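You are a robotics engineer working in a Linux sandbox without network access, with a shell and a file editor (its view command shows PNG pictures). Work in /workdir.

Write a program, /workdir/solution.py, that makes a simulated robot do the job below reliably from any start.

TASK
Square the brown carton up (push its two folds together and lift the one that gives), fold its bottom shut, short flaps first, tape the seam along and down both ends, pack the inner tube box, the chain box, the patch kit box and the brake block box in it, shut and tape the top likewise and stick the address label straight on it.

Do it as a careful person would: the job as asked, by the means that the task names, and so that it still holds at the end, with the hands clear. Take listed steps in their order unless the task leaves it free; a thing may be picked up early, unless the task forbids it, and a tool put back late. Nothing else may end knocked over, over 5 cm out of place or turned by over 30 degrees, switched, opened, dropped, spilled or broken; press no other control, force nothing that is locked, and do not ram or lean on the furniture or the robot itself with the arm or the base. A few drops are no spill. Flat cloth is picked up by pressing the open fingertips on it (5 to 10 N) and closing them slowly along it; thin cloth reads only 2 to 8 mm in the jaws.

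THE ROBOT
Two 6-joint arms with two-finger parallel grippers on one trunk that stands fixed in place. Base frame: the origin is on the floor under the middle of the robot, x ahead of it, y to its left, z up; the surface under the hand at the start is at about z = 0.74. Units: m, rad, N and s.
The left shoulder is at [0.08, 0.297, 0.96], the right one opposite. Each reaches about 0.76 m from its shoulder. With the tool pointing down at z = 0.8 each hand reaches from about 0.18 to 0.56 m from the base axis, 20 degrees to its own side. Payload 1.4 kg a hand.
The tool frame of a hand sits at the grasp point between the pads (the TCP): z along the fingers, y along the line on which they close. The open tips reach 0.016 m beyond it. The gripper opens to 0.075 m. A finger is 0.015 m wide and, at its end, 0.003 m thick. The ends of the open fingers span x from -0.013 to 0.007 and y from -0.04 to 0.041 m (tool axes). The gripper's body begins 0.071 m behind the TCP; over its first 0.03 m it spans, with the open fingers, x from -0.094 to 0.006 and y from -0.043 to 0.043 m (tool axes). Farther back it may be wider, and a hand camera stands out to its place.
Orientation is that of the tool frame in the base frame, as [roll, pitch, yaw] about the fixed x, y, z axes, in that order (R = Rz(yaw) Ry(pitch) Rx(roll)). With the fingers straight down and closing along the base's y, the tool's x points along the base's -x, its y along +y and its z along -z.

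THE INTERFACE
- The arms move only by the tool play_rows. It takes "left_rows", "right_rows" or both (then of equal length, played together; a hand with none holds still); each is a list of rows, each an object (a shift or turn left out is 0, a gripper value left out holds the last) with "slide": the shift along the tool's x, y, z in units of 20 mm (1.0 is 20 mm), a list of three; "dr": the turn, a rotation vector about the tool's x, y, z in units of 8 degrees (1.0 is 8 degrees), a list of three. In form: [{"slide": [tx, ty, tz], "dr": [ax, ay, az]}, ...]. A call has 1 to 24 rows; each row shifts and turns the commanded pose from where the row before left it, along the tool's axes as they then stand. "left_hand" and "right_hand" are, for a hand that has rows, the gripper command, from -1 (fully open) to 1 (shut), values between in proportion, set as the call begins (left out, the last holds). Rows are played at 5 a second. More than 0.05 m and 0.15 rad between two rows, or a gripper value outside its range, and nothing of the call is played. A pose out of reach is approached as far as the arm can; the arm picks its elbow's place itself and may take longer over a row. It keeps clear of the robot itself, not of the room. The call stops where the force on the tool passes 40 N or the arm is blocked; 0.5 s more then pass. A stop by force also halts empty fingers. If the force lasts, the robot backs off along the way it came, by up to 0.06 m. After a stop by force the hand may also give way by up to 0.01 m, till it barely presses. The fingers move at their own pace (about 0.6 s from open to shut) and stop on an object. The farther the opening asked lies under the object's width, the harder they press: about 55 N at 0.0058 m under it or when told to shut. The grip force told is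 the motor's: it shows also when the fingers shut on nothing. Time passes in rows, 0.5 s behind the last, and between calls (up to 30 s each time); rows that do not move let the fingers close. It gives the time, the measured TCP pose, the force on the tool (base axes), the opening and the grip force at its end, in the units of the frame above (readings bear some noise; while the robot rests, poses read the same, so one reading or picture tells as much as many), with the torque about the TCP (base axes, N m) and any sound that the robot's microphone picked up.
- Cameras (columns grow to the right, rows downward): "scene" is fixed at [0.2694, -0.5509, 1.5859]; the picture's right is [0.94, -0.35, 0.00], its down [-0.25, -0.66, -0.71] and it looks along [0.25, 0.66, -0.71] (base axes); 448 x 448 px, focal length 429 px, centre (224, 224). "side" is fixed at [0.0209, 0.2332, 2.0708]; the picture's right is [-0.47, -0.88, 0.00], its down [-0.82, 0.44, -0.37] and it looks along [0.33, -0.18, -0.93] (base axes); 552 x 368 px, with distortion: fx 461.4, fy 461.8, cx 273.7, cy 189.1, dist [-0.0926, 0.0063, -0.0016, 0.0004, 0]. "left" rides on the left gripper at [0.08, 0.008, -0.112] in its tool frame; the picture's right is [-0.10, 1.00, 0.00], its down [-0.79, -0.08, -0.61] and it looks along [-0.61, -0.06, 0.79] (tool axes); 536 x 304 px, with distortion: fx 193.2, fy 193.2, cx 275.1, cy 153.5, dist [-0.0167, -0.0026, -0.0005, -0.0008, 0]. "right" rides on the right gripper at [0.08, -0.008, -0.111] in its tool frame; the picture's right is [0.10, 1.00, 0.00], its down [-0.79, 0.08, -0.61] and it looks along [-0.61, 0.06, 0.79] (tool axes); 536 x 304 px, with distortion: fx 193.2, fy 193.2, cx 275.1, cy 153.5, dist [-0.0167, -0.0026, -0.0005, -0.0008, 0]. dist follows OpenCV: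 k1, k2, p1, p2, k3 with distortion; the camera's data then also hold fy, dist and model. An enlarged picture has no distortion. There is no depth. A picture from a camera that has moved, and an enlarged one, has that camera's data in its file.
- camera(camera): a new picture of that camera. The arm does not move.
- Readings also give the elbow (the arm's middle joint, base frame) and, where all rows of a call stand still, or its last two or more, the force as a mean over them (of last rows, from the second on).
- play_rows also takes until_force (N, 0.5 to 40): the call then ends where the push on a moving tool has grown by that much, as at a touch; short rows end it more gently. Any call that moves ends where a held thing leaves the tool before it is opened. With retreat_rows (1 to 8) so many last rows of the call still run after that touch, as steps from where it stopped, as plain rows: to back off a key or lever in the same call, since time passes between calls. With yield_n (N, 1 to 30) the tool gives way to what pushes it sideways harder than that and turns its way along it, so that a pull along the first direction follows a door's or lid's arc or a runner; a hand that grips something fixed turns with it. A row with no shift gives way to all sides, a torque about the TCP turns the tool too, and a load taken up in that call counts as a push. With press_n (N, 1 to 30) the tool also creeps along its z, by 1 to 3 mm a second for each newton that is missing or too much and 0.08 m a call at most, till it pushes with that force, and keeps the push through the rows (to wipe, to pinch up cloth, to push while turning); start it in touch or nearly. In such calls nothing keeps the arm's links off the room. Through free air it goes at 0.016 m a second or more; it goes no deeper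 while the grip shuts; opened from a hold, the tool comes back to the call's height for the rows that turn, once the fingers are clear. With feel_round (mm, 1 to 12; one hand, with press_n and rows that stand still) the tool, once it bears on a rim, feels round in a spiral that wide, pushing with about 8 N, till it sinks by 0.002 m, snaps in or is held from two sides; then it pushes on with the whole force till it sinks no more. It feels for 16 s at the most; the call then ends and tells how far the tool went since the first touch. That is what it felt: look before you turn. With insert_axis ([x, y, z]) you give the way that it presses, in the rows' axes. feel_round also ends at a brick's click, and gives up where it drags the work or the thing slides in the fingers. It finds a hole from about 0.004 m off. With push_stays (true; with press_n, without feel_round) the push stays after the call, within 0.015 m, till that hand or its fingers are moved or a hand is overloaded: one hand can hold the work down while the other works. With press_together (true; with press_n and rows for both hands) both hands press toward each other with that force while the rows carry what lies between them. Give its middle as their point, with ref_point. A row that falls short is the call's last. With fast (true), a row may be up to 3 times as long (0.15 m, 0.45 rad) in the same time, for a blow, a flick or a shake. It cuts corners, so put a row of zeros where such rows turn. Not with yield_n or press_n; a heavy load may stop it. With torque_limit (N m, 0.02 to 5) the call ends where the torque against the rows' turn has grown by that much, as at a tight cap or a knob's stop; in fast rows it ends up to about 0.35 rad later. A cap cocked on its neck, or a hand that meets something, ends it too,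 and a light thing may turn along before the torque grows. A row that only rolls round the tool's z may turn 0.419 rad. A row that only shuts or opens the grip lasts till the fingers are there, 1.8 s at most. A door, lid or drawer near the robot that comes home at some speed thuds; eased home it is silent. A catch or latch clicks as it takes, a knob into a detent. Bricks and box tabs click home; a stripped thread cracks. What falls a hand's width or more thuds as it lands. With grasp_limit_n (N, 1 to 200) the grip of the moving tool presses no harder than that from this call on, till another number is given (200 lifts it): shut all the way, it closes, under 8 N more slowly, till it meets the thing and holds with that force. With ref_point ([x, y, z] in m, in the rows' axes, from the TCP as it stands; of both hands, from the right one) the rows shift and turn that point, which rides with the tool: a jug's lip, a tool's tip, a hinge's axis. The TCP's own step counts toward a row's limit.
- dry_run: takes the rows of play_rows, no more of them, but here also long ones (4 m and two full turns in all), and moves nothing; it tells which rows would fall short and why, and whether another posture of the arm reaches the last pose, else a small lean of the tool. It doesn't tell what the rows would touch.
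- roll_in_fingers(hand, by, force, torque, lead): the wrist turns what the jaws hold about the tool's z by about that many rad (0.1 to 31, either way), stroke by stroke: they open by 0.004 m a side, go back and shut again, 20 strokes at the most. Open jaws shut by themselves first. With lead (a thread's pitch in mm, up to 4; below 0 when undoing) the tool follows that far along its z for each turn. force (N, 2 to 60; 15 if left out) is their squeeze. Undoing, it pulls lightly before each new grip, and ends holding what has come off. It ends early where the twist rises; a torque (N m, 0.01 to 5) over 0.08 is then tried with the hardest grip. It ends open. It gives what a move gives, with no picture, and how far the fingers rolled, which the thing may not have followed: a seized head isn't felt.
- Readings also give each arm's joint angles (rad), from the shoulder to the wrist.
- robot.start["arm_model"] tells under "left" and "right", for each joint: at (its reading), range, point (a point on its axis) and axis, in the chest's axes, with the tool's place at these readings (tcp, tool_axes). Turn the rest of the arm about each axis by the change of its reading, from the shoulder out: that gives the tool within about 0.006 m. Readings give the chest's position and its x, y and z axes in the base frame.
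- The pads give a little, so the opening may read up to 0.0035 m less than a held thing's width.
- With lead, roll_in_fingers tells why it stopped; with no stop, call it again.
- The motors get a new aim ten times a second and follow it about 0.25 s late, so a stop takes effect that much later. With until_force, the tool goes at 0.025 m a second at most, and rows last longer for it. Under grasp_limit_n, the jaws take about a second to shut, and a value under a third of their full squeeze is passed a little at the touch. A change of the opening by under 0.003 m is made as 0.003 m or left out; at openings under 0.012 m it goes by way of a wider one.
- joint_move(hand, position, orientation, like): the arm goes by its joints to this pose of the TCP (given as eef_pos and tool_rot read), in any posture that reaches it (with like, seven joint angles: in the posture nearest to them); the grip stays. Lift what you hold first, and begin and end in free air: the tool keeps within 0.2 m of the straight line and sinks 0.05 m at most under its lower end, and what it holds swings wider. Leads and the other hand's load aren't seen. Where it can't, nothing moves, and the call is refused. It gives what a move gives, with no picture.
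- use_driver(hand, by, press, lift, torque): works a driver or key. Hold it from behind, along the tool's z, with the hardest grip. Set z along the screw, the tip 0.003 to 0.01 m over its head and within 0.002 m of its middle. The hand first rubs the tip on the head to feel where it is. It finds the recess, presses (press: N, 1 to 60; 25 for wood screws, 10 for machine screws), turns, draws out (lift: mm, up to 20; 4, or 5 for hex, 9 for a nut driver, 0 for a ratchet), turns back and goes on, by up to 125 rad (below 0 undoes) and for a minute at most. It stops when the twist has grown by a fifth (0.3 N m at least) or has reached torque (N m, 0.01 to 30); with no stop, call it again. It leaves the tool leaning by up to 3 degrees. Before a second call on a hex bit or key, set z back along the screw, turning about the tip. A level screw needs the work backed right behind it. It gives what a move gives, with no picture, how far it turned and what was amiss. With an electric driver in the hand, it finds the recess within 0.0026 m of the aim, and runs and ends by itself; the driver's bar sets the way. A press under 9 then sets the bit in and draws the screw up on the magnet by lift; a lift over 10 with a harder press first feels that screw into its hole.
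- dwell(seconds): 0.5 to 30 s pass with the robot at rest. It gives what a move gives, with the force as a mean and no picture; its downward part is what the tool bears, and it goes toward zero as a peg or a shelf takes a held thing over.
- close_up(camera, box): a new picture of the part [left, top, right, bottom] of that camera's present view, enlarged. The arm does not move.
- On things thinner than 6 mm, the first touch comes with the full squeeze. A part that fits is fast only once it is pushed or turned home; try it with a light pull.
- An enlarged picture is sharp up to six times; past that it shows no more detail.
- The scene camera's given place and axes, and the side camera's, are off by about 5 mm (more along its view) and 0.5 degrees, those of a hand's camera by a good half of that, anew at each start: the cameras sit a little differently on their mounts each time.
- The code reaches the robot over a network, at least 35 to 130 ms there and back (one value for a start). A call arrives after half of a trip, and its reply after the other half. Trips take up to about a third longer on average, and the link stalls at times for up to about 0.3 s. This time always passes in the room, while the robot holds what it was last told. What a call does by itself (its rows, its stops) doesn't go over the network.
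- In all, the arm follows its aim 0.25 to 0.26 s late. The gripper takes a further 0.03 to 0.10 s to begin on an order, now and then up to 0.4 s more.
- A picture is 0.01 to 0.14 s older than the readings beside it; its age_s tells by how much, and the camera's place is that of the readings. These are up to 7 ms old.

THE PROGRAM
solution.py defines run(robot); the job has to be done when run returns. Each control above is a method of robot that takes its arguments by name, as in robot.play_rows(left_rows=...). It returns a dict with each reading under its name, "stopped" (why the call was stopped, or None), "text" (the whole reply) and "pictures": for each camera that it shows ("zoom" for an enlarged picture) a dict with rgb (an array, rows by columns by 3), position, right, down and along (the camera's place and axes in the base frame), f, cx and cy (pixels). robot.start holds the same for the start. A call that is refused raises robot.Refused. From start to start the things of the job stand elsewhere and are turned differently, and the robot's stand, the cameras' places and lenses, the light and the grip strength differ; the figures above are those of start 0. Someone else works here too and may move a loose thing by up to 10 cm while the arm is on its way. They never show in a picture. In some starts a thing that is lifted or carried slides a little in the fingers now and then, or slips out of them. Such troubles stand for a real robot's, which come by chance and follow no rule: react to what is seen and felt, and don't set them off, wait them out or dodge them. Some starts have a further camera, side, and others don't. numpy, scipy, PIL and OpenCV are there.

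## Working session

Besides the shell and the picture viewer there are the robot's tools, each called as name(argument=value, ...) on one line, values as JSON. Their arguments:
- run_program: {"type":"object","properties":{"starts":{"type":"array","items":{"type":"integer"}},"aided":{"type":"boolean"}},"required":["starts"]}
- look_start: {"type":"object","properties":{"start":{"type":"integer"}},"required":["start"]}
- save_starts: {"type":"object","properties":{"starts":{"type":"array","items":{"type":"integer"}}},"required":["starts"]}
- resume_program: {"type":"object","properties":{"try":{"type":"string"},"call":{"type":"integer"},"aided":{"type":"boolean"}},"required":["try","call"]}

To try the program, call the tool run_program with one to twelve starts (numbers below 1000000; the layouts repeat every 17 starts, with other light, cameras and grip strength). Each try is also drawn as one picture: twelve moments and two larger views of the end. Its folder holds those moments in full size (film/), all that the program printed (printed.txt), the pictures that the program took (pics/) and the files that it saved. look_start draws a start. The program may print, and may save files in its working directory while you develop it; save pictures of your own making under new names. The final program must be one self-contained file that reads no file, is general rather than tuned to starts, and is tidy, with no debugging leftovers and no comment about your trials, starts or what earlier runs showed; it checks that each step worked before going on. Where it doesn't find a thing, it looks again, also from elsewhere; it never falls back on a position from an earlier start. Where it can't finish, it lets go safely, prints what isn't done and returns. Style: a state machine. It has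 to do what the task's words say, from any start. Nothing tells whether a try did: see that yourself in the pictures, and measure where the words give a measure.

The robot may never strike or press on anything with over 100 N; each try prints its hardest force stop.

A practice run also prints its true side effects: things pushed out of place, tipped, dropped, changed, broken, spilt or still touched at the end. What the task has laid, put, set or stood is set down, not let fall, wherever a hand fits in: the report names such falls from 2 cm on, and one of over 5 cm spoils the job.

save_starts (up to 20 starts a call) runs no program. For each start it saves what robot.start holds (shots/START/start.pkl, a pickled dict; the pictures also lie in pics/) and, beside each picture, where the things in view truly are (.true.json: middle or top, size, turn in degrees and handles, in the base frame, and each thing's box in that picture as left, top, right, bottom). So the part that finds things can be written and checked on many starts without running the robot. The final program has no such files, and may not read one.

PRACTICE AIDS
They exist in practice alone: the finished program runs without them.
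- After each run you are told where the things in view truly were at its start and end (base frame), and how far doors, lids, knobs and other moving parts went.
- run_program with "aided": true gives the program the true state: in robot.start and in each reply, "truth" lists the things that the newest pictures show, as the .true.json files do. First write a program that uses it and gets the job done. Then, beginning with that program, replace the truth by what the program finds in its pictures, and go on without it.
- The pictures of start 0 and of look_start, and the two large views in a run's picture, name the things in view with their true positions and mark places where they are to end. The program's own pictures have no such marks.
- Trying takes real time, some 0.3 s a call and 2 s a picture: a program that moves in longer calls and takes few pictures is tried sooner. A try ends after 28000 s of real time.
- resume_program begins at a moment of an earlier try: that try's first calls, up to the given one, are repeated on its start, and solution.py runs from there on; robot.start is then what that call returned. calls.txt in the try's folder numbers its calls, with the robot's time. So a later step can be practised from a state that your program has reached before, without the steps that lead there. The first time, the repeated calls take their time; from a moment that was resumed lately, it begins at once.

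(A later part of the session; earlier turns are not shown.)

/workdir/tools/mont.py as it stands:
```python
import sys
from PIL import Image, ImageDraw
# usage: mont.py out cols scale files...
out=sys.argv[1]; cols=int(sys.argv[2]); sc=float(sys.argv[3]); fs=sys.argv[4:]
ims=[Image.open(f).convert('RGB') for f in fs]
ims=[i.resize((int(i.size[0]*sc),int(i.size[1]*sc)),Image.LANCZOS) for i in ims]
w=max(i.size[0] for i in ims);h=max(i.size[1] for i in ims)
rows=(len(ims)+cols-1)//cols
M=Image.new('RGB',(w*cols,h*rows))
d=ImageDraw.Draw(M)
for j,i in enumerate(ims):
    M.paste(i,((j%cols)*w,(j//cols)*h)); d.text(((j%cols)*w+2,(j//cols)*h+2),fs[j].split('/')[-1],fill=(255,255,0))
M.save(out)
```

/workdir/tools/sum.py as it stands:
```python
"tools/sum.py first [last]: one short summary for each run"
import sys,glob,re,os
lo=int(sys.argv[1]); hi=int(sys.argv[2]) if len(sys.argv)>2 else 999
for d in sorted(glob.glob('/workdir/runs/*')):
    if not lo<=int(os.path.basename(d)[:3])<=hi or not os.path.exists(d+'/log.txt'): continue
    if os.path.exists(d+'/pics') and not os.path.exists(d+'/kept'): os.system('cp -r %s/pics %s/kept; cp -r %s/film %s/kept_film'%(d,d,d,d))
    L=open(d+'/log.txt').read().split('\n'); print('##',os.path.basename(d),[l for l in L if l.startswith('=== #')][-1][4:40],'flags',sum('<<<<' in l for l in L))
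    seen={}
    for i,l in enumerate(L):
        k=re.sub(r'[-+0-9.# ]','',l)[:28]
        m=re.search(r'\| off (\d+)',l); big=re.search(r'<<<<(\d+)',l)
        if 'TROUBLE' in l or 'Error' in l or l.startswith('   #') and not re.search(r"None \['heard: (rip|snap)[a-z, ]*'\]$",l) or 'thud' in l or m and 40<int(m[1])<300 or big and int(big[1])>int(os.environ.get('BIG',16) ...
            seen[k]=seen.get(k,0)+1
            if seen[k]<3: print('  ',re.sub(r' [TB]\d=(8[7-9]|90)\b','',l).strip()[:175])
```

run_program(starts=[164,136,123,124,126,128,129,131,132], aided=true)

```text
start 164: the program ran to its end; ended at 1433 s after 880 calls; force stops 0; side effects: none; picture: runs/118_start164/film.png
truly, at the start (base frame, m): brown carton middle [0.45, -0.09, 0.742], turned -90.0 degrees; inner tube box middle [0.476, 0.132, 0.761], turned 29.0 degrees; brown carton inside top [0.405, -0.09, 0.823], turned -90.0 degrees; chain box middle [0.33, 0.24, 0.755], turned -128.0 degrees; patch kit box middle [0.626, -0.011, 0.752], turned 76.0 degrees; brake block box middle [0.511, 0.27, 0.755], turned 147.0 degrees; address label middle [0.625, 0.14, 0.815], turned -90.0 degrees; brown carton left bottom flap middle [0.363, -0.06, 0.748], turned to 0.0 degrees (shut 90.0, open 0.0); brown carton front bottom flap middle [0.359, -0.09, 0.742], turned to 0.0 degrees (shut 90.0, open 0.0); brown carton back bottom flap middle [0.359, -0.25, 0.751], turned to 0.0 degrees (shut 90.0, open 0.0); brown carton left wall middle [0.45, -0.06, 0.748], turned to 2.0 degrees (shut 90.0, open 0.0); brown carton right bottom flap middle [0.362, -0.28, 0.745], turned to -0.0 degrees (shut 90.0, open 0.0); brown carton back wall middle [0.45, -0.25, 0.751], turned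 to 178.0 degrees (shut 90.0, open 0.0); brown carton left top flap middle [0.537, -0.06, 0.748], turned to 0.0 degrees (shut 90.0, open 0.0); brown carton front top flap middle [0.541, -0.09, 0.742], turned to 0.0 degrees (shut 90.0, open 0.0); brown carton back top flap middle [0.541, -0.25, 0.751], turned to 0.0 degrees (shut 90.0, open 0.0)
truly, at the end (base frame, m): brown carton middle [0.474, -0.099, 0.792], turned -93.0 degrees; inner tube box middle [0.393, -0.148, 0.768], turned -92.0 degrees; brown carton inside top [0.392, -0.095, 0.748], turned -93.0 degrees; chain box middle [0.396, -0.037, 0.762], turned -92.0 degrees; patch kit box middle [0.391, -0.159, 0.801], turned -91.0 degrees; brake block box middle [0.397, -0.04, 0.792], turned -93.0 degrees; address label middle [0.352, -0.101, 0.845], turned 177.0 degrees; brown carton right top flap middle [0.388, -0.169, 0.839], turned to 90.0 degrees (shut 90.0, open 0.0); brown carton back top flap middle [0.35, -0.098, 0.843], turned to 90.3 degrees (shut 90.0, open 0.0); brown carton right wall middle [0.387, -0.209, 0.792], turned to 88.4 degrees (shut 90.0, open 0.0); brown carton front top flap middle [0.433, -0.097, 0.843], turned to 90.2 degrees (shut 90.0, open 0.0); brown carton back wall middle [0.31, -0.096, 0.792], turned to 91.6 degrees (shut 90.0, open 0.0)
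truly, parts that move: brown carton left bottom flap turns from 90 (shut) to 0 (open) degrees: 0 at the start, -3.2 to 110.6 on the way, 89.7 at the end; brown carton front bottom flap turns from 90 (shut) to 0 (open) degrees: 0 at the start, 0 to 90.3 on the way, 90 at the end; brown carton back bottom flap turns from 90 (shut) to 0 (open) degrees: 0 at the start, -2.1 to 90.3 on the way, 90 at the end; brown carton left wall turns from 90 (shut) to 0 (open) degrees: 2 at the start, 2 to 135 on the way, 88.4 at the end; brown carton right bottom flap turns from 90 (shut) to 0 (open) degrees: -0 at the start, -6.2 to 116.3 on the way, 89.7 at the end; brown carton back wall turns from 90 (shut) to 0 (open) degrees: 178 at the start, 45 to 178 on the way, 91.6 at the end; brown carton left top flap turns from 90 (shut) to 0 (open) degrees: 0 at the start, 0 to 106.8 on the way, 90 at the end; brown carton front top flap turns from 90 (shut) to 0 (open) degrees: 0 at the start, -1.5 to 90.3 on the way, 90.2 at the end
Done.

start 136: the program ran to its end; ended at 1492 s after 928 calls; force stops 0; side effects: none; picture: runs/118_start136/film.png
truly, at the start (base frame, m): brown carton middle [0.45, 0.01, 0.742], turned -90.0 degrees; inner tube box middle [0.333, 0.246, 0.761], turned 156.0 degrees; brown carton inside top [0.405, 0.01, 0.823], turned -90.0 degrees; chain box middle [0.392, 0.388, 0.755], turned 113.0 degrees; patch kit box middle [0.627, 0.092, 0.752], turned 46.0 degrees; brake block box middle [0.491, 0.398, 0.755], turned 154.0 degrees; address label middle [0.625, 0.24, 0.815], turned -90.0 degrees; brown carton front bottom flap middle [0.359, 0.01, 0.742], turned to 0.0 degrees (shut 90.0, open 0.0); brown carton left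 bottom flap middle [0.363, 0.04, 0.748], turned to 0.0 degrees (shut 90.0, open 0.0); brown carton back bottom flap middle [0.359, -0.15, 0.751], turned to 0.0 degrees (shut 90.0, open 0.0); brown carton left wall middle [0.45, 0.04, 0.748], turned to 2.0 degrees (shut 90.0, open 0.0); brown carton back wall middle [0.45, -0.15, 0.751], turned to 178.0 degrees (shut 90.0, open 0.0); label feeder middle [0.651, 0.24, 0.777], turned -90.0 degrees; brown carton left top flap middle [0.537, 0.04, 0.748], turned to 0.0 degrees (shut 90.0, open 0.0); brown carton front top flap middle [0.541, 0.01, 0.742], turned to 0.0 degrees (shut 90.0, open 0.0); brown carton back top flap middle [0.541, -0.15, 0.751], turned to 0.0 degrees (shut 90.0, open 0.0)
truly, at the end (base frame, m): brown carton middle [0.465, -0.095, 0.792], turned -96.0 degrees; brown carton inside top [0.384, -0.087, 0.748], turned -96.0 degrees; chain box middle [0.391, -0.025, 0.762], turned 84.0 degrees; patch kit box middle [0.376, -0.15, 0.801], turned -96.0 degrees; brake block box middle [0.39, -0.03, 0.792], turned -97.0 degrees; address label middle [0.342, -0.088, 0.845], turned 174.0 degrees; brown carton right top flap middle [0.375, -0.159, 0.839], turned to 89.9 degrees (shut 90.0, open 0.0); brown carton back top flap middle [0.343, -0.086, 0.843], turned to 90.1 degrees (shut 90.0, open 0.0); brown carton right wall middle [0.372, -0.2, 0.792], turned to 88.6 degrees (shut 90.0, open 0.0); brown carton front top flap middle [0.425, -0.091, 0.843], turned to 90.1 degrees (shut 90.0, open 0.0)
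truly, parts that move: brown carton front bottom flap turns from 90 (shut) to 0 (open) degrees: 0 at the start, 0 to 90.3 on the way, 90 at the end; brown carton left bottom flap turns from 90 (shut) to 0 (open) degrees: 0 at the start, 0 to 111.1 on the way, 89.7 at the end; brown carton back bottom flap turns from 90 (shut) to 0 (open) degrees: 0 at the start, 0 to 90.3 on the way, 90 at the end; brown carton left wall turns from 90 (shut) to 0 (open) degrees: 2 at the start, 2 to 135 on the way, 88.6 at the end; brown carton back wall turns from 90 (shut) to 0 (open) degrees: 178 at the start, 45 to 178 on the way, 91.4 at the end; brown carton left top flap turns from 90 (shut) to 0 (open) degrees: 0 at the start, 0 to 108.4 on the way, 89.9 at the end; brown carton front top flap turns from 90 (shut) to 0 (open) degrees: 0 at the start, -0.5 to 90.3 on the way, 90.1 at the end; brown carton back top flap turns from 90 (shut) to 0 (open) degrees: 0 at the start, -0.1 to 90.2 on the way, 90.1 at the end
Done.

start 123: the program ran to its end; ended at 1398 s after 888 calls; force stops 0; side effects: none; picture: runs/118_start123/film.png
truly, at the start (base frame, m): brown carton middle [0.39, -0.052, 0.742], turned -80.0 degrees; inner tube box middle [0.29, 0.131, 0.761], turned 22.0 degrees; brown carton inside top [0.346, -0.06, 0.824], turned -80.0 degrees; chain box middle [0.621, 0.273, 0.755], turned 168.0 degrees; patch kit box middle [0.411, 0.269, 0.752], turned 179.0 degrees; brake block box middle [0.377, 0.363, 0.755], turned -77.0 degrees; address label middle [0.612, 0.159, 0.815], turned -88.0 degrees; brown carton left bottom flap middle [0.298, -0.038, 0.748], turned to 0.0 degrees (shut 90.0, open 0.0); brown carton front bottom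 flap middle [0.3, -0.069, 0.742], turned to 0.0 degrees (shut 90.0, open 0.0); brown carton left wall middle [0.385, -0.023, 0.748], turned to 2.0 degrees (shut 90.0, open 0.0); brown carton back bottom flap middle [0.329, -0.226, 0.751], turned to 0.0 degrees (shut 90.0, open 0.0); brown carton back wall middle [0.418, -0.21, 0.751], turned to 178.0 degrees (shut 90.0, open 0.0); brown carton left top flap middle [0.471, -0.007, 0.748], turned to 0.0 degrees (shut 90.0, open 0.0); brown carton front top flap middle [0.48, -0.036, 0.742], turned to 0.0 degrees (shut 90.0, open 0.0); brown carton back top flap middle [0.508, -0.193, 0.751], turned to 0.0 degrees (shut 90.0, open 0.0); label feeder middle [0.638, 0.159, 0.777], turned -88.0 degrees
truly, at the end (base frame, m): brown carton middle [0.466, -0.094, 0.792], turned -93.0 degrees; inner tube box middle [0.383, -0.146, 0.768], turned 88.0 degrees; brown carton inside top [0.384, -0.09, 0.748], turned -93.0 degrees; chain box middle [0.391, -0.034, 0.762], turned -94.0 degrees; patch kit box middle [0.38, -0.15, 0.801], turned 88.0 degrees; brake block box middle [0.388, -0.039, 0.792], turned 86.0 degrees; address label middle [0.342, -0.097, 0.846], turned 177.0 degrees; brown carton right top flap middle [0.38, -0.163, 0.839], turned to 90.0 degrees (shut 90.0, open 0.0); brown carton back top flap middle [0.343, -0.092, 0.843], turned to 90.3 degrees (shut 90.0, open 0.0); brown carton right wall middle [0.378, -0.204, 0.792], turned to 88.5 degrees (shut 90.0, open 0.0); brown carton front top flap middle [0.425, -0.092, 0.843], turned to 90.2 degrees (shut 90.0, open 0.0)
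truly, parts that move: brown carton left bottom flap turns from 90 (shut) to 0 (open) degrees: 0 at the start, 0 to 111.3 on the way, 89.7 at the end; brown carton front bottom flap turns from 90 (shut) to 0 (open) degrees: 0 at the start, -2.3 to 90.3 on the way, 90 at the end; brown carton left wall turns from 90 (shut) to 0 (open) degrees: 2 at the start, 2 to 135 on the way, 88.5 at the end; brown carton back bottom flap turns from 90 (shut) to 0 (open) degrees: 0 at the start, -3 to 90.3 on the way, 90 at the end; brown carton back wall turns from 90 (shut) to 0 (open) degrees: 178 at the start, 45 to 178 on the way, 91.5 at the end; brown carton left top flap turns from 90 (shut) to 0 (open) degrees: 0 at the start, 0 to 110.2 on the way, 90 at the end; brown carton front top flap turns from 90 (shut) to 0 (open) degrees: 0 at the start, -0.6 to 90.3 on the way, 90.2 at the end; brown carton back top flap turns from 90 (shut) to 0 (open) degrees: 0 at the start, -0.5 to 90.3 on the way, 90.3 at the end
Done.

start 124: the program ran to its end; ended at 1317 s after 496 calls; force stops 1, the hardest at 52 N; side effects: none; picture: runs/118_start124/film.png
truly, at the start (base frame, m): brown carton middle [0.415, -0.051, 0.742], turned -88.0 degrees; inner tube box middle [0.331, 0.156, 0.761], turned -46.0 degrees; brown carton inside top [0.371, -0.052, 0.823], turned -88.0 degrees; chain box middle [0.324, 0.282, 0.755], turned 25.0 degrees; patch kit box middle [0.446, 0.122, 0.752], turned -42.0 degrees; brake block box middle [0.469, 0.213, 0.755], turned -114.0 degrees; address label middle [0.585, 0.239, 0.815], turned -120.0 degrees; brown carton left bottom flap middle [0.327, -0.024, 0.748], turned to 0.0 degrees (shut 90.0, open 0.0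); brown carton front bottom flap middle [0.324, -0.054, 0.742], turned to 0.0 degrees (shut 90.0, open 0.0); brown carton left wall middle [0.414, -0.021, 0.748], turned to 2.0 degrees (shut 90.0, open 0.0); brown carton back bottom flap middle [0.33, -0.214, 0.751], turned to 0.0 degrees (shut 90.0, open 0.0); brown carton back wall middle [0.422, -0.21, 0.751], turned to 178.0 degrees (shut 90.0, open 0.0); brown carton left top flap middle [0.501, -0.017, 0.748], turned to 0.0 degrees (shut 90.0, open 0.0); brown carton front top flap middle [0.507, -0.047, 0.742], turned to 0.0 degrees (shut 90.0, open 0.0); label feeder middle [0.607, 0.226, 0.777], turned -120.0 degrees; brown carton back top flap middle [0.513, -0.207, 0.751], turned to 0.0 degrees (shut 90.0, open 0.0)
truly, at the end (base frame, m): inner tube box middle [0.363, 0.235, 0.761], turned 16.0 degrees; brown carton inside top [0.269, 0.032, 0.825], turned -65.0 degrees; chain box middle [0.323, 0.283, 0.755], turned 24.0 degrees; patch kit box middle [0.453, 0.124, 0.752], turned -51.0 degrees; brake block box middle [0.469, 0.213, 0.755], turned -114.0 degrees; address label middle [0.585, 0.239, 0.815], turned -120.0 degrees; brown carton back bottom flap middle [0.272, -0.084, 0.876], turned to -14.4 degrees (shut 90.0, open 0.0); brown carton back wall middle [0.354, -0.046, 0.866], turned to 131.9 degrees (shut 90.0, open 0.0); brown carton left top flap middle [0.365, 0.139, 0.805], turned to 1.6 degrees (shut 90.0, open 0.0); brown carton left wall middle [0.285, 0.103, 0.806], turned to 48.1 degrees (shut 90.0, open 0.0); brown carton right wall middle [0.378, -0.099, 0.803], turned to 48.1 degrees (shut 90.0, open 0.0)
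truly, parts that move: brown carton left bottom flap turns from 90 (shut) to 0 (open) degrees: 0 at the start, -0.3 to 24.5 on the way, 4.2 at the end; brown carton front bottom flap turns from 90 (shut) to 0 (open) degrees: 0 at the start, -3.2 to 1.1 on the way, -1 at the end; brown carton left wall turns from 90 (shut) to 0 (open) degrees: 2 at the start, 2 to 135 on the way, 48.1 at the end; brown carton back bottom flap turns from 90 (shut) to 0 (open) degrees: 0 at the start, -29.8 to 0 on the way, -14.4 at the end; brown carton back wall turns from 90 (shut) to 0 (open) degrees: 178 at the start, 45 to 178 on the way, 131.9 at the end; brown carton left top flap turns from 90 (shut) to 0 (open) degrees: 0 at the start, -1.3 to 3.2 on the way, 1.6 at the end; brown carton front top flap turns from 90 (shut) to 0 (open) degrees: 0 at the start, -5.3 to 1 on the way, -0.9 at the end; brown carton back top flap turns from 90 (shut) to 0 (open) degrees: 0 at the start, 0 to 8.2 on the way, 5.6 at the end
fold_short_flaps: a move was cut short: stopped in row 19 (right hand): the force on the tool passed its limit at 52 N (the readings are from after th
true_up: the carton is not to be seen
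true_up: no posture serves to work on the carton
true_up: no posture serves to work on the carton
true_up: no posture serves to work on the carton
true_up: no posture serves to work on the carton
true_up: no posture serves to work on the carton
true_up: no posture serves to work on the carton
true_up: no posture serves to work on the carton
true_up: no posture serves to work on the carton
true_up: no posture serves to work on the carton

start 126: the program ran to its end; ended at 1436 s after 920 calls; force stops 0; side effects: none; picture: runs/118_start126/film.png
truly, at the start (base frame, m): brown carton middle [0.493, -0.073, 0.742], turned -73.0 degrees; inner tube box middle [0.381, 0.166, 0.761], turned -51.0 degrees; brown carton inside top [0.45, -0.086, 0.823], turned -73.0 degrees; chain box middle [0.415, 0.295, 0.755], turned 63.0 degrees; patch kit box middle [0.601, 0.179, 0.752], turned 151.0 degrees; brake block box middle [0.617, 0.287, 0.755], turned 61.0 degrees; address label middle [0.704, 0.212, 0.815], turned -88.0 degrees; brown carton left bottom flap middle [0.4, -0.069, 0.748], turned to 0.0 degrees (shut 90.0, open 0.0); brown carton front bottom flap middle [0.405, -0.099, 0.742], turned to 0.0 degrees (shut 90.0, open 0.0); brown carton left wall middle [0.484, -0.044, 0.748], turned to 2.0 degrees (shut 90.0, open 0.0); brown carton back bottom flap middle [0.451, -0.252, 0.751], turned to 0.0 degrees (shut 90.0, open 0.0); brown carton left top flap middle [0.568, -0.019, 0.748], turned to 0.0 degrees (shut 90.0, open 0.0); brown carton right bottom flap middle [0.463, -0.28, 0.745], turned to -0.0 degrees (shut 90.0, open 0.0); brown carton front top flap middle [0.58, -0.047, 0.742], turned to 0.0 degrees (shut 90.0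, open 0.0); brown carton back wall middle [0.538, -0.226, 0.751], turned to 178.0 degrees (shut 90.0, open 0.0); brown carton back top flap middle [0.626, -0.2, 0.751], turned to 0.0 degrees (shut 90.0, open 0.0)
truly, at the end (base frame, m): brown carton middle [0.499, -0.091, 0.792], turned -91.0 degrees; inner tube box middle [0.415, -0.145, 0.768], turned -90.0 degrees; brown carton inside top [0.417, -0.091, 0.748], turned -91.0 degrees; chain box middle [0.422, -0.028, 0.762], turned 90.0 degrees; patch kit box middle [0.416, -0.153, 0.801], turned 89.0 degrees; brake block box middle [0.423, -0.034, 0.792], turned 90.0 degrees; address label middle [0.379, -0.098, 0.845], turned -180.0 degrees; brown carton right top flap middle [0.416, -0.163, 0.839], turned to 90.0 degrees (shut 90.0, open 0.0); brown carton back top flap middle [0.376, -0.092, 0.843], turned to 90.3 degrees (shut 90.0, open 0.0); brown carton right wall middle [0.416, -0.203, 0.792], turned to 89.3 degrees (shut 90.0, open 0.0); brown carton front top flap middle [0.458, -0.091, 0.843], turned to 90.2 degrees (shut 90.0, open 0.0)
truly, parts that move: brown carton left bottom flap turns from 90 (shut) to 0 (open) degrees: 0 at the start, -5.2 to 110.4 on the way, 89.7 at the end; brown carton front bottom flap turns from 90 (shut) to 0 (open) degrees: 0 at the start, 0 to 90.3 on the way, 90 at the end; brown carton left wall turns from 90 (shut) to 0 (open) degrees: 2 at the start, 2 to 135 on the way, 89.3 at the end; brown carton back bottom flap turns from 90 (shut) to 0 (open) degrees: 0 at the start, -4.5 to 90.3 on the way, 90 at the end; brown carton left top flap turns from 90 (shut) to 0 (open) degrees: 0 at the start, -4.1 to 109.5 on the way, 90 at the end; brown carton right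 bottom flap turns from 90 (shut) to 0 (open) degrees: -0 at the start, -8.7 to 114.9 on the way, 89.7 at the end; brown carton front top flap turns from 90 (shut) to 0 (open) degrees: 0 at the start, -1.6 to 90.3 on the way, 90.2 at the end; brown carton back wall turns from 90 (shut) to 0 (open) degrees: 178 at the start, 45 to 178 on the way, 90.7 at the end
Done.

start 128: the program ran to its end; ended at 1700 s after 1051 calls; force stops 0; side effects: none; picture: runs/118_start128/film.png
truly, at the start (base frame, m): brown carton middle [0.471, -0.118, 0.742], turned -71.0 degrees; inner tube box middle [0.377, 0.124, 0.761], turned 0.0 degrees; brown carton inside top [0.429, -0.133, 0.823], turned -71.0 degrees; chain box middle [0.375, 0.279, 0.755], turned 84.0 degrees; patch kit box middle [0.514, 0.211, 0.752], turned -20.0 degrees; brake block box middle [0.479, 0.097, 0.755], turned -176.0 degrees; address label middle [0.632, 0.19, 0.815], turned -67.0 degrees; brown carton left bottom flap middle [0.379, -0.118, 0.748], turned to 0.0 degrees (shut 90.0, open 0.0); brown carton front bottom flap middle [0.385, -0.148, 0.742], turned to 0.0 degrees (shut 90.0, open 0.0); brown carton left wall middle [0.461, -0.09, 0.748], turned to 2.0 degrees (shut 90.0, open 0.0); brown carton left top flap middle [0.544, -0.061, 0.748], turned to 0.0 degrees (shut 90.0, open 0.0); brown carton back bottom flap middle [0.437, -0.299, 0.751], turned to 0.0 degrees (shut 90.0, open 0.0); brown carton front top flap middle [0.557, -0.089, 0.742], turned to 0.0 degrees (shut 90.0, open 0.0); brown carton back wall middle [0.523, -0.269, 0.751], turned to 178.0 degrees (shut 90.0, open 0.0); brown carton back top flap middle [0.609, -0.24, 0.751], turned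 to 0.0 degrees (shut 90.0, open 0.0); label feeder middle [0.656, 0.2, 0.777], turned -67.0 degrees
truly, at the end (base frame, m): brown carton middle [0.464, -0.101, 0.792], turned -94.0 degrees; inner tube box middle [0.38, -0.148, 0.768], turned -95.0 degrees; brown carton inside top [0.382, -0.096, 0.748], turned -94.0 degrees; chain box middle [0.388, -0.033, 0.762], turned -94.0 degrees; brake block box middle [0.385, -0.035, 0.792], turned -96.0 degrees; address label middle [0.334, -0.101, 0.845], turned 176.0 degrees; brown carton right top flap middle [0.376, -0.168, 0.839], turned to 89.9 degrees (shut 90.0, open 0.0); brown carton back top flap middle [0.341, -0.096, 0.843], turned to 90.2 degrees (shut 90.0, open 0.0); brown carton right wall middle [0.374, -0.209, 0.792], turned to 88.8 degrees (shut 90.0, open 0.0); brown carton front top flap middle [0.423, -0.098, 0.843], turned to 89.9 degrees (shut 90.0, open 0.0)
truly, parts that move: brown carton left bottom flap turns from 90 (shut) to 0 (open) degrees: 0 at the start, 0 to 111.6 on the way, 89.7 at the end; brown carton front bottom flap turns from 90 (shut) to 0 (open) degrees: 0 at the start, 0 to 90.3 on the way, 90 at the end; brown carton left wall turns from 90 (shut) to 0 (open) degrees: 2 at the start, 2 to 135 on the way, 88.8 at the end; brown carton left top flap turns from 90 (shut) to 0 (open) degrees: 0 at the start, -1.2 to 106.5 on the way, 89.9 at the end; brown carton back bottom flap turns from 90 (shut) to 0 (open) degrees: 0 at the start, 0 to 90.3 on the way, 90 at the end; brown carton front top flap turns from 90 (shut) to 0 (open) degrees: 0 at the start, -1 to 90 on the way, 89.9 at the end; brown carton back wall turns from 90 (shut) to 0 (open) degrees: 178 at the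 start, 45 to 178 on the way, 91.2 at the end; brown carton back top flap turns from 90 (shut) to 0 (open) degrees: 0 at the start, 0 to 90.3 on the way, 90.2 at the end
tape_far_end: a move was cut short: left hand out of reach, approached as far as the arm can: row 1 (row 1: the arm would meet the other arm; short by
Done.

start 129: the program ran to its end; ended at 1826 s after 1053 calls; force stops 1, the hardest at 52 N; side effects: none; picture: runs/118_start129/film.png
truly, at the start (base frame, m): brown carton middle [0.288, -0.08, 0.742], turned -76.0 degrees; inner tube box middle [0.262, 0.168, 0.761], turned -89.0 degrees; brown carton inside top [0.245, -0.091, 0.823], turned -76.0 degrees; chain box middle [0.236, 0.305, 0.755], turned -55.0 degrees; patch kit box middle [0.407, 0.226, 0.752], turned 143.0 degrees; brake block box middle [0.432, 0.349, 0.755], turned 50.0 degrees; address label middle [0.521, 0.244, 0.815], turned -90.0 degrees; brown carton left wall middle [0.281, -0.051, 0.748], turned to 2.0 degrees (shut 90.0, open 0.0); brown carton left bottom flap middle [0.196, -0.072, 0.748], turned to 0.0 degrees (shut 90.0, open 0.0); brown carton left top flap middle [0.366, -0.029, 0.748], turned to 0.0 degrees (shut 90.0, open 0.0); brown carton front bottom flap middle [0.2, -0.102, 0.742], turned to 0.0 degrees (shut 90.0, open 0.0); brown carton front top flap middle [0.377, -0.057, 0.742], turned to 0.0 degrees (shut 90.0, open 0.0); brown carton back wall middle [0.328, -0.235, 0.751], turned to 178.0 degrees (shut 90.0, open 0.0); brown carton back bottom flap middle [0.24, -0.257, 0.751], turned to 0.0 degrees (shut 90.0, open 0.0); brown carton back top flap middle [0.417, -0.212, 0.751], turned to 0.0 degrees (shut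 90.0, open 0.0); brown carton right wall middle [0.336, -0.264, 0.745], turned to 2.0 degrees (shut 90.0, open 0.0)
truly, at the end (base frame, m): brown carton middle [0.474, -0.098, 0.792], turned -95.0 degrees; inner tube box middle [0.388, -0.148, 0.768], turned -95.0 degrees; chain box middle [0.397, -0.039, 0.762], turned 85.0 degrees; patch kit box middle [0.388, -0.149, 0.801], turned 86.0 degrees; brake block box middle [0.387, -0.045, 0.792], turned -97.0 degrees; address label middle [0.35, -0.098, 0.845], turned 175.0 degrees; brown carton right top flap middle [0.385, -0.165, 0.839], turned to 90.0 degrees (shut 90.0, open 0.0); brown carton back top flap middle [0.351, -0.093, 0.843], turned to 90.3 degrees (shut 90.0, open 0.0); brown carton right wall middle [0.383, -0.205, 0.792], turned to 88.1 degrees (shut 90.0, open 0.0); brown carton front top flap middle [0.434, -0.095, 0.843], turned to 90.2 degrees (shut 90.0, open 0.0); brown carton back wall middle [0.311, -0.09, 0.792], turned to 91.9 degrees (shut 90.0, open 0.0)
truly, parts that move: brown carton left wall turns from 90 (shut) to 0 (open) degrees: 2 at the start, 2 to 135 on the way, 88.1 at the end; brown carton left bottom flap turns from 90 (shut) to 0 (open) degrees: 0 at the start, -6.1 to 120.1 on the way, 89.7 at the end; brown carton left top flap turns from 90 (shut) to 0 (open) degrees: 0 at the start, -0.3 to 108.5 on the way, 90 at the end; brown carton front bottom flap turns from 90 (shut) to 0 (open) degrees: 0 at the start, -2.1 to 90.3 on the way, 90 at the end; brown carton front top flap turns from 90 (shut) to 0 (open) degrees: 0 at the start, -0.9 to 90.3 on the way, 90.2 at the end; brown carton back wall turns from 90 (shut) to 0 (open) degrees: 178 at the start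, 45 to 178 on the way, 91.9 at the end; brown carton back bottom flap turns from 90 (shut) to 0 (open) degrees: 0 at the start, -1.5 to 90.3 on the way, 90 at the end; brown carton back top flap turns from 90 (shut) to 0 (open) degrees: 0 at the start, -0.7 to 90.3 on the way, 90.3 at the end
fold_long_flaps: the jaws missed a flap
fold_long_flaps: the jaws missed a flap
Done.

start 131: the program ran to its end; ended at 1435 s after 899 calls; force stops 0; side effects: none; picture: runs/118_start131/film.png
truly, at the start (base frame, m): brown carton middle [0.414, -0.019, 0.742], turned -79.0 degrees; inner tube box middle [0.356, 0.189, 0.761], turned 35.0 degrees; brown carton inside top [0.37, -0.027, 0.823], turned -79.0 degrees; chain box middle [0.266, 0.328, 0.755], turned -77.0 degrees; patch kit box middle [0.407, 0.366, 0.752], turned 91.0 degrees; brake block box middle [0.556, 0.13, 0.755], turned -95.0 degrees; address label middle [0.507, 0.254, 0.815], turned -69.0 degrees; brown carton left bottom flap middle [0.322, -0.005, 0.748], turned to 0.0 degrees (shut 90.0, open 0.0); brown carton front bottom flap middle [0.324, -0.036, 0.742], turned to 0.0 degrees (shut 90.0, open 0.0); brown carton left wall middle [0.408, 0.011, 0.748], turned to 2.0 degrees (shut 90.0, open 0.0); brown carton back bottom flap middle [0.353, -0.193, 0.751], turned to 0.0 degrees (shut 90.0, open 0.0); label feeder middle [0.531, 0.264, 0.777], turned -69.0 degrees; brown carton right bottom flap middle [0.362, -0.222, 0.745], turned to -0.0 degrees (shut 90.0, open 0.0); brown carton back wall middle [0.443, -0.176, 0.751], turned to 178.0 degrees (shut 90.0, open 0.0); brown carton left top flap middle [0.494, 0.027, 0.748], turned to 0.0 degrees (shut 90.0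, open 0.0); brown carton front top flap middle [0.503, -0.002, 0.742], turned to 0.0 degrees (shut 90.0, open 0.0)
truly, at the end (base frame, m): brown carton middle [0.474, -0.094, 0.792], turned -93.0 degrees; inner tube box middle [0.39, -0.14, 0.768], turned -92.0 degrees; brown carton inside top [0.393, -0.091, 0.748], turned -93.0 degrees; chain box middle [0.398, -0.028, 0.762], turned -93.0 degrees; patch kit box middle [0.388, -0.148, 0.801], turned -92.0 degrees; brake block box middle [0.396, -0.032, 0.792], turned -93.0 degrees; address label middle [0.356, -0.104, 0.845], turned 179.0 degrees; brown carton right top flap middle [0.389, -0.161, 0.839], turned to 90.0 degrees (shut 90.0, open 0.0); brown carton back top flap middle [0.351, -0.088, 0.843], turned to 90.3 degrees (shut 90.0, open 0.0); brown carton right wall middle [0.387, -0.202, 0.792], turned to 90.1 degrees (shut 90.0, open 0.0); brown carton front top flap middle [0.434, -0.092, 0.843], turned to 90.2 degrees (shut 90.0, open 0.0)
truly, parts that move: brown carton left bottom flap turns from 90 (shut) to 0 (open) degrees: 0 at the start, -2.7 to 110.7 on the way, 89.7 at the end; brown carton front bottom flap turns from 90 (shut) to 0 (open) degrees: 0 at the start, 0 to 90.3 on the way, 90 at the end; brown carton left wall turns from 90 (shut) to 0 (open) degrees: 2 at the start, 2 to 135 on the way, 90.1 at the end; brown carton back bottom flap turns from 90 (shut) to 0 (open) degrees: 0 at the start, 0 to 90.3 on the way, 90 at the end; brown carton right bottom flap turns from 90 (shut) to 0 (open) degrees: -0 at the start, -5.5 to 109 on the way, 89.7 at the end; brown carton back wall turns from 90 (shut) to 0 (open) degrees: 178 at the start, 45 to 178 on the way, 89.9 at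 the end; brown carton left top flap turns from 90 (shut) to 0 (open) degrees: 0 at the start, 0 to 106.4 on the way, 90 at the end; brown carton front top flap turns from 90 (shut) to 0 (open) degrees: 0 at the start, -0.4 to 90.3 on the way, 90.2 at the end
pack: a move was cut short: stopped in row 4 (left hand): the held thing left the tool; the commanded pose is now the measured one
Done.

start 132: the program ran to its end; ended at 1595 s after 1007 calls; force stops 0; side effects: none; picture: runs/118_start132/film.png
truly, at the start (base frame, m): brown carton middle [0.251, -0.009, 0.742], turned -85.0 degrees; inner tube box middle [0.255, 0.173, 0.761], turned 6.0 degrees; brown carton inside top [0.206, -0.013, 0.823], turned -85.0 degrees; chain box middle [0.253, 0.266, 0.755], turned 4.0 degrees; patch kit box middle [0.441, 0.356, 0.752], turned 10.0 degrees; brake block box middle [0.352, 0.261, 0.755], turned 90.0 degrees; address label middle [0.489, 0.179, 0.815], turned -77.0 degrees; brown carton left wall middle [0.248, 0.021, 0.748], turned to 2.0 degrees (shut 90.0, open 0.0); brown carton left top flap middle [0.335, 0.03, 0.748], turned to 0.0 degrees (shut 90.0, open 0.0); brown carton front top flap middle [0.342, 0.0, 0.742], turned to 0.0 degrees (shut 90.0, open 0.0); brown carton left bottom flap middle [0.161, 0.013, 0.748], turned to 0.0 degrees (shut 90.0, open 0.0); brown carton front bottom flap middle [0.16, -0.017, 0.742], turned to 0.0 degrees (shut 90.0, open 0.0); brown carton back wall middle [0.266, -0.168, 0.751], turned to 178.0 degrees (shut 90.0, open 0.0); brown carton back top flap middle [0.357, -0.159, 0.751], turned to 0.0 degrees (shut 90.0, open 0.0); brown carton back bottom flap middle [0.175, -0.176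, 0.751], turned to 0.0 degrees (shut 90.0, open 0.0); label feeder middle [0.514, 0.185, 0.777], turned -77.0 degrees
truly, at the end (base frame, m): brown carton middle [0.472, -0.113, 0.792], turned -94.0 degrees; inner tube box middle [0.387, -0.161, 0.768], turned 87.0 degrees; chain box middle [0.4, -0.046, 0.762], turned -94.0 degrees; patch kit box middle [0.387, -0.17, 0.801], turned -93.0 degrees; brake block box middle [0.396, -0.051, 0.792], turned -93.0 degrees; address label middle [0.354, -0.115, 0.845], turned 178.0 degrees; brown carton right top flap middle [0.385, -0.18, 0.839], turned to 90.0 degrees (shut 90.0, open 0.0); brown carton back top flap middle [0.349, -0.109, 0.843], turned to 90.3 degrees (shut 90.0, open 0.0); brown carton right wall middle [0.383, -0.221, 0.792], turned to 88.4 degrees (shut 90.0, open 0.0); brown carton front top flap middle [0.431, -0.11, 0.843], turned to 90.2 degrees (shut 90.0, open 0.0); brown carton back wall middle [0.308, -0.106, 0.792], turned to 91.6 degrees (shut 90.0, open 0.0)
truly, parts that move: brown carton left wall turns from 90 (shut) to 0 (open) degrees: 2 at the start, 2 to 135 on the way, 88.4 at the end; brown carton left top flap turns from 90 (shut) to 0 (open) degrees: 0 at the start, -0.8 to 112.1 on the way, 90 at the end; brown carton front top flap turns from 90 (shut) to 0 (open) degrees: 0 at the start, -0.8 to 90.3 on the way, 90.2 at the end; brown carton left bottom flap turns from 90 (shut) to 0 (open) degrees: 0 at the start, -10.1 to 115.3 on the way, 89.7 at the end; brown carton front bottom flap turns from 90 (shut) to 0 (open) degrees: 0 at the start, -0.8 to 90.3 on the way, 90 at the end; brown carton back wall turns from 90 (shut) to 0 (open) degrees: 178 at the start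, 45 to 178 on the way, 91.6 at the end; brown carton back top flap turns from 90 (shut) to 0 (open) degrees: 0 at the start, 0 to 90.3 on the way, 90.3 at the end; brown carton back bottom flap turns from 90 (shut) to 0 (open) degrees: 0 at the start, 0 to 90.3 on the way, 90 at the end
Done.
```

```bash
cd /workdir; python3 tools/sum.py 118 2>&1 | cut -c1-170 | head -70; cat tools/f.sh
```

```text
## 118_start123 #887 finish t=1394 cpu=140  flags 22
   #505 pack chain box [ 0.392 -0.009  0.762] -92 | off 20 sr 1.80/0.10 0s -2 +21 +0 yaw+1.5 <<<<23
   #513 take_box patch kit box [0.398 0.21  0.752] -3 | off 72 sl 2.54/0.21 0s -7 +3 +0 yaw-0.0
## 118_start124 #496 true_up t=1317 cpu=237  flags 57
   #48 take_in label [0.577 0.246 0.815] 150 | off 287 slrl 6.16/0.06 2s -8 +7 +0 yaw+0.2 <<<<11
   #196 stopped in row 19 (right hand): the force on the tool passed its limit at 52 N (the readings are from after the stop); the commanded pose is now the measured one 
   TROUBLE a move was cut short: stopped in row 19 (right hand): the force on the tool passed its limit at 52 N (the readings are from after the stop); the commanded pose
   #219 take_stock carton 0.379 -0.036 0.822 u141 z0.00 th74 T1=7 B1=-12 T2=2 B2=36 B3=5 | off 165 lslr 11.72/3.29 9s +58 +58 +49 yaw-27.9 th+13 B0+10 T1-7 B1+9 B2-31 B3-
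   #219 take_stock gun [ 0.413 -0.558  0.769] 78 | off 125 lslr 1.88/0.00 1s
   #219 take_stock inner tube box [0.328 0.16  0.761] -47 | off 6 lslr 1.90/0.51 0s -23 -24 +0 yaw-21.5 <<<<65
   #219 take_stock patch kit box [0.445 0.044 0.752] 74 | off 285 lslr 0.00/0.00 0s -1 -78 +0 yaw-63.7 <<<<174
   #238 take_stock patch kit box [0.465 0.106 0.752] 104 | off 287 lslr 0.91/0.17 1s +12 -18 +0 yaw-24.6 <<<<58
   #245 take_gun gun [ 0.391 -0.556  0.769] 20 | off 124 sr 2.16/0.03 0s +6 -2 +0 yaw+0.6
   #283 true_up carton 0.342 -0.000 0.803 u119 z0.00 th48 B0=3 T1=5 B1=-14 B2=22 B3=-9 | off 250 slr 2.60/1.07 2s -3 -37 +67 yaw-84.1 th+64 T0-3 B0+11 B1+9 T2+6 B2-13 <<<
   TROUBLE the carton is not to be seen #283 ['true_up:2403', 'approach:2108', 'find:1914']
   #302 take_stock carton 0.342 -0.000 0.803 u119 z0.00 th48 B0=11 B1=-14 T2=4 B2=5 B3=-9 | off 218 lslr 15.03/4.77 7s +14 -16 +67 yaw-80.5 th+18 T0-5 B0+4 B1+30 B2-3 B3+
   #302 take_stock inner tube box [0.36  0.233 0.761] 13 | off 185 lslr 2.69/0.08 0s -4 +4 +0 yaw+2.2 <<<<9
   TROUBLE no posture serves to work on the carton #324 ['true_up:2402', 'work_place:2375', 'best_of:625']
   #341 take_stock carton 0.330 0.010 0.804 u116 z-0.00 th49 B0=16 B1=-14 T2=4 B3=-4 | off 136 lslr 13.55/1.90 6s -33 -56 +66 yaw+62.9 th-14 T0-7 T1-5 B1+33 T2+4 B3+9 <<<
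   TROUBLE no posture serves to work on the carton #362 ['true_up:2402', 'work_place:2375', 'best_of:625']
   #383 take_stock carton 0.332 0.002 0.805 u115 z-0.00 th48 B0=18 T1=-7 B1=-14 T2=8 B2=22 B3=4 | off 10 lslr 12.60/2.93 3s -32 -57 +66 yaw+64.3 th-14 T0-7 B1+33 B2-21 <<
   #401 take_stock carton 0.332 0.002 0.805 u115 z-0.00 th48 B0=18 T1=-7 B1=-14 T2=8 B2=22 B3=4 | off 22 lslr 12.43/3.07 3s -34 -68 +66 yaw+70.7 th-18 T0-7 B0-8 B1+25 B2-
## 118_start126 #918 finish t=1429 cpu=142  flags 10
## 118_start128 #1050 finish t=1696 cpu=161  flags 15
   #330 None ['left hand out of reach, approached as far as the arm can: row 1 (row 1: the arm would meet the other arm; short by 0.013 m and 0.017 rad)']
   TROUBLE a move was cut short: left hand out of reach, approached as far as the arm can: row 1 (row 1: the arm would meet the other arm; short by 0.013 m and 0.017 rad)
   #427 take_box inner tube box [0.334 0.073 0.761] 1 | off 66 sl 1.71/0.03 0s -5 -2 +0 yaw-1.0
## 118_start129 #1052 finish t=1822 cpu=242  flags 25
   TROUBLE the jaws missed a flap #256 ['fold_long_flaps:2471', 'pinch:2452']
   #283 take_stock carton 0.459 -0.177 0.871 u88 z-1.00 th89 T0=-3 B0=84 T1=-2 B1=32 | off 102 lslr 16.23/0.77 5s -0 -5 -1 yaw+0.3 th-1 B0-36 T1+7 B1+4 T2+3 B2-27 <<<<11
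   TROUBLE the jaws missed a flap #346 ['fold_long_flaps:2471', 'pinch:2452']
   #373 take_stock carton 0.405 -0.138 0.871 u78 z-1.00 th89 T0=-7 B0=84 B1=35 | off 52 lslr 18.11/0.57 5s -2 -3 -1 yaw+0.2 th-1 T0+5 B0-38 T2+3 <<<<12
   #612 take_box chain box [0.309 0.357 0.755] -59 | off 96 sl 1.86/0.08 0s -3 -0 +0 yaw-0.1
   #1006 stopped in row 1 (left hand): the force on the tool passed its limit at 52 N (the readings are from after the stop); the commanded pose is now the measured one [
## 118_start131 #898 finish t=1431 cpu=162  flags 28
   #47 take_in label [0.5   0.252 0.815] 22 | off 64 slrl 3.68/0.01 2s -7 -2 +0 yaw+1.2 <<<<9
   #374 stopped in row 4 (left hand): the held thing left the tool; the commanded pose is now the measured one []
   TROUBLE a move was cut short: stopped in row 4 (left hand): the held thing left the tool; the commanded pose is now the measured one #376 ['pack:2654', 'take_box:2625'
   #509 pack chain box [ 0.391 -0.008  0.762] -91 | off 22 sr 1.79/0.08 0s -4 +20 +0 yaw-0.4 <<<<21
## 118_start132 #1006 finish t=1591 cpu=184  flags 6
## 118_start136 #927 finish t=1488 cpu=164  flags 13
   #379 take_box inner tube box [0.37  0.167 0.761] -24 | off 93 sl 2.12/0.02 0s -2 +3 +0 yaw-0.4
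## 118_start164 #879 finish t=1429 cpu=160  flags 4
f () 
{ 
    awk -v a=$2 -v b=$3 '{ if (match($0,/#[0-9]+/)) n=substr($0,RSTART+1,RLENGTH-1)+0; if(n>=a&&n<=b) print }' runs/$1/log.txt | sed -E 's/ [TB][0-9]=(8[7-9]|90)\b//g' | grep -v "^PRINT" | cut -c1-${4:-150}
}
```

```bash
cd /workdir; source tools/f.sh; f 118_start124 130 222 200; ls runs/118_start124/kept | awk -F_ '$1>150 && $1<222' | tr '\n' ' '
```

```text
#137 square_up carton 0.388 -0.163 0.784 u92 z-0.00 th30  | off 0 slr 7.80/0.03 0s -1 +2 -1 yaw+0.6 th-0  
#147 square_up carton 0.389 -0.158 0.823 u91 z-0.00 th79  | off 6 slr 7.04/0.04 1s -1 +1 -1 yaw+0.7 th-1  
=== #147 stand_up t=279 cpu=56 
#156 carry carton 0.389 -0.158 0.823 u91 z0.00 th79  | off 1 slr 9.74/0.07 0s -1 +1 -1 yaw+0.3 th-1 T1-5 
#163 carry carton 0.387 -0.090 0.871 u93 z-1.00 th93 T1=-5 | off 2 slr 8.51/0.15 0s -2 +1 -1 yaw+0.1 th+1 T1+4 B1+4 
=== #163 true_up t=312 cpu=62 
#175 true_up carton 0.387 -0.090 0.871 u93 z-1.00 th93  | off 3 slr 3.18/0.11 1s -4 +2 -1 yaw+0.5 th-0 B1+3 
#184 true_up carton 0.393 -0.093 0.871 u89 z-1.00 th89  | off 4 slr 3.31/0.08 1s -5 +3 -1 yaw+0.3 th-0 B2-3 
=== #184 fold_short_flaps t=350 cpu=68 
#194 fold_short_flaps carton 0.393 -0.093 0.871 u89 z-1.00 th89 T1=-3 T3=3 | off 4 slr 7.55/0.21 1s -2 +2 -1 yaw+0.4 th+0 B1+4 B3+5 
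   #196 stopped in row 19 (right hand): the force on the tool passed its limit at 52 N (the readings are from after the stop); the commanded pose is now the measured one []
TROUBLE a move was cut short: stopped in row 19 (right hand): the force on the tool passed its limit at 52 N (the readings are from after the stop); the commanded pose is now the measured one #198 ['f
l [0.429 0.023 0.932] err [1 1 0] dq [-0.1 -0.   0.2 -0.1 -0.2  0. ] F [-0.1 -0.3 -0.2] w 0.0000
r [ 0.418 -0.169  0.947] err [0 0 0] dq [0. 0. 0. 0. 0. 0.] F [0. 0. 0.] w 0.0000
=== #198 take_stock t=383 cpu=72 
#219 take_stock carton 0.379 -0.036 0.822 u141 z0.00 th74 T1=7 B1=-12 T2=2 B2=36 B3=5 | off 165 lslr 11.72/3.29 9s +58 +58 +49 yaw-27.9 th+13 B0+10 T1-7 B1+9 B2-31 B3-14 <<<<137
#219 take_stock gun [ 0.413 -0.558  0.769] 78 | off 125 lslr 1.88/0.00 1s  
#219 take_stock inner tube box [0.328 0.16  0.761] -47 | off 6 lslr 1.90/0.51 0s -23 -24 +0 yaw-21.5 <<<<65
#219 take_stock chain box [0.318 0.287 0.755] 25 | off 8 lslr 2.64/0.30 1s -6 +5 +0 yaw+0.5 <<<<9
#219 take_stock patch kit box [0.445 0.044 0.752] 74 | off 285 lslr 0.00/0.00 0s -1 -78 +0 yaw-63.7 <<<<174
153_zoom.json 153_zoom.png 154_left.json 154_left.png 155_right.json 155_right.png 162_zoom.json 162_zoom.png 163_left.json 163_left.png 164_right.json 164_right.png 174_zoom.json 174_zoom.png 175_left.json 175_left.png 176_right.json 176_right.png 184_zoom.json 184_zoom.png 185_left.json 185_left.png 186_right.json 186_right.png 192_zoom.json 192_zoom.png 193_left.json 193_left.png 194_right.json 194_right.png 205_zoom.json 205_zoom.png 206_left.json 206_left.png 207_right.json 207_right.png 215_zoom.json 215_zoom.png 216_left.json 216_left.png 217_right.json 217_right.png 
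```

```bash
cd /workdir; cat tools/pics.py; ls runs/118_start124/pics | awk -F_ '$1>190 && $1<240' | grep png | tr '\n' ' '; sed -n 194,200p runs/118_start124/calls.txt | cut -c1-200
```

```text
"tools/pics.py RUN cols scale n n n: the pictures of these calls"
import sys,glob,os
run=glob.glob('/workdir/runs/%s*'%sys.argv[1])[0]; d='/kept/' if os.path.exists(run+'/kept') else '/pics/'
F=sorted((f for f in glob.glob(run+d+'*.png') if '/000_' not in f),key=lambda f:int(os.path.basename(f).split('_')[0])); N=[int(l.split()[0]) for l in open(run+'/calls.txt') if 'camera' in l or 'close_up' in l]
D=dict(zip(N[::-1],F[::-1])); os.system('python3 /workdir/tools/mont.py /workdir/view/a.png %s %s '%tuple(sys.argv[2:4])+' '.join(D[int(n)] for n in sys.argv[4:] if int(n) in D))
192_zoom.png 193_left.png 194_right.png 205_zoom.png 206_left.png 207_right.png 215_zoom.png 216_left.png 217_right.png 226_zoom.png 227_left.png 228_right.png 194 370.5 s camera
195 377.0 s play_rows
196 381.3 s play_rows
197 382.2 s joint_move
198 383.1 s joint_move
199 385.1 s play_rows
200 387.2 s play_rows
```

```bash
cd /workdir; python3 tools/pics.py 118_start124 3 0.8 192 193 194 205 206 215
```

```text
(no output)
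```

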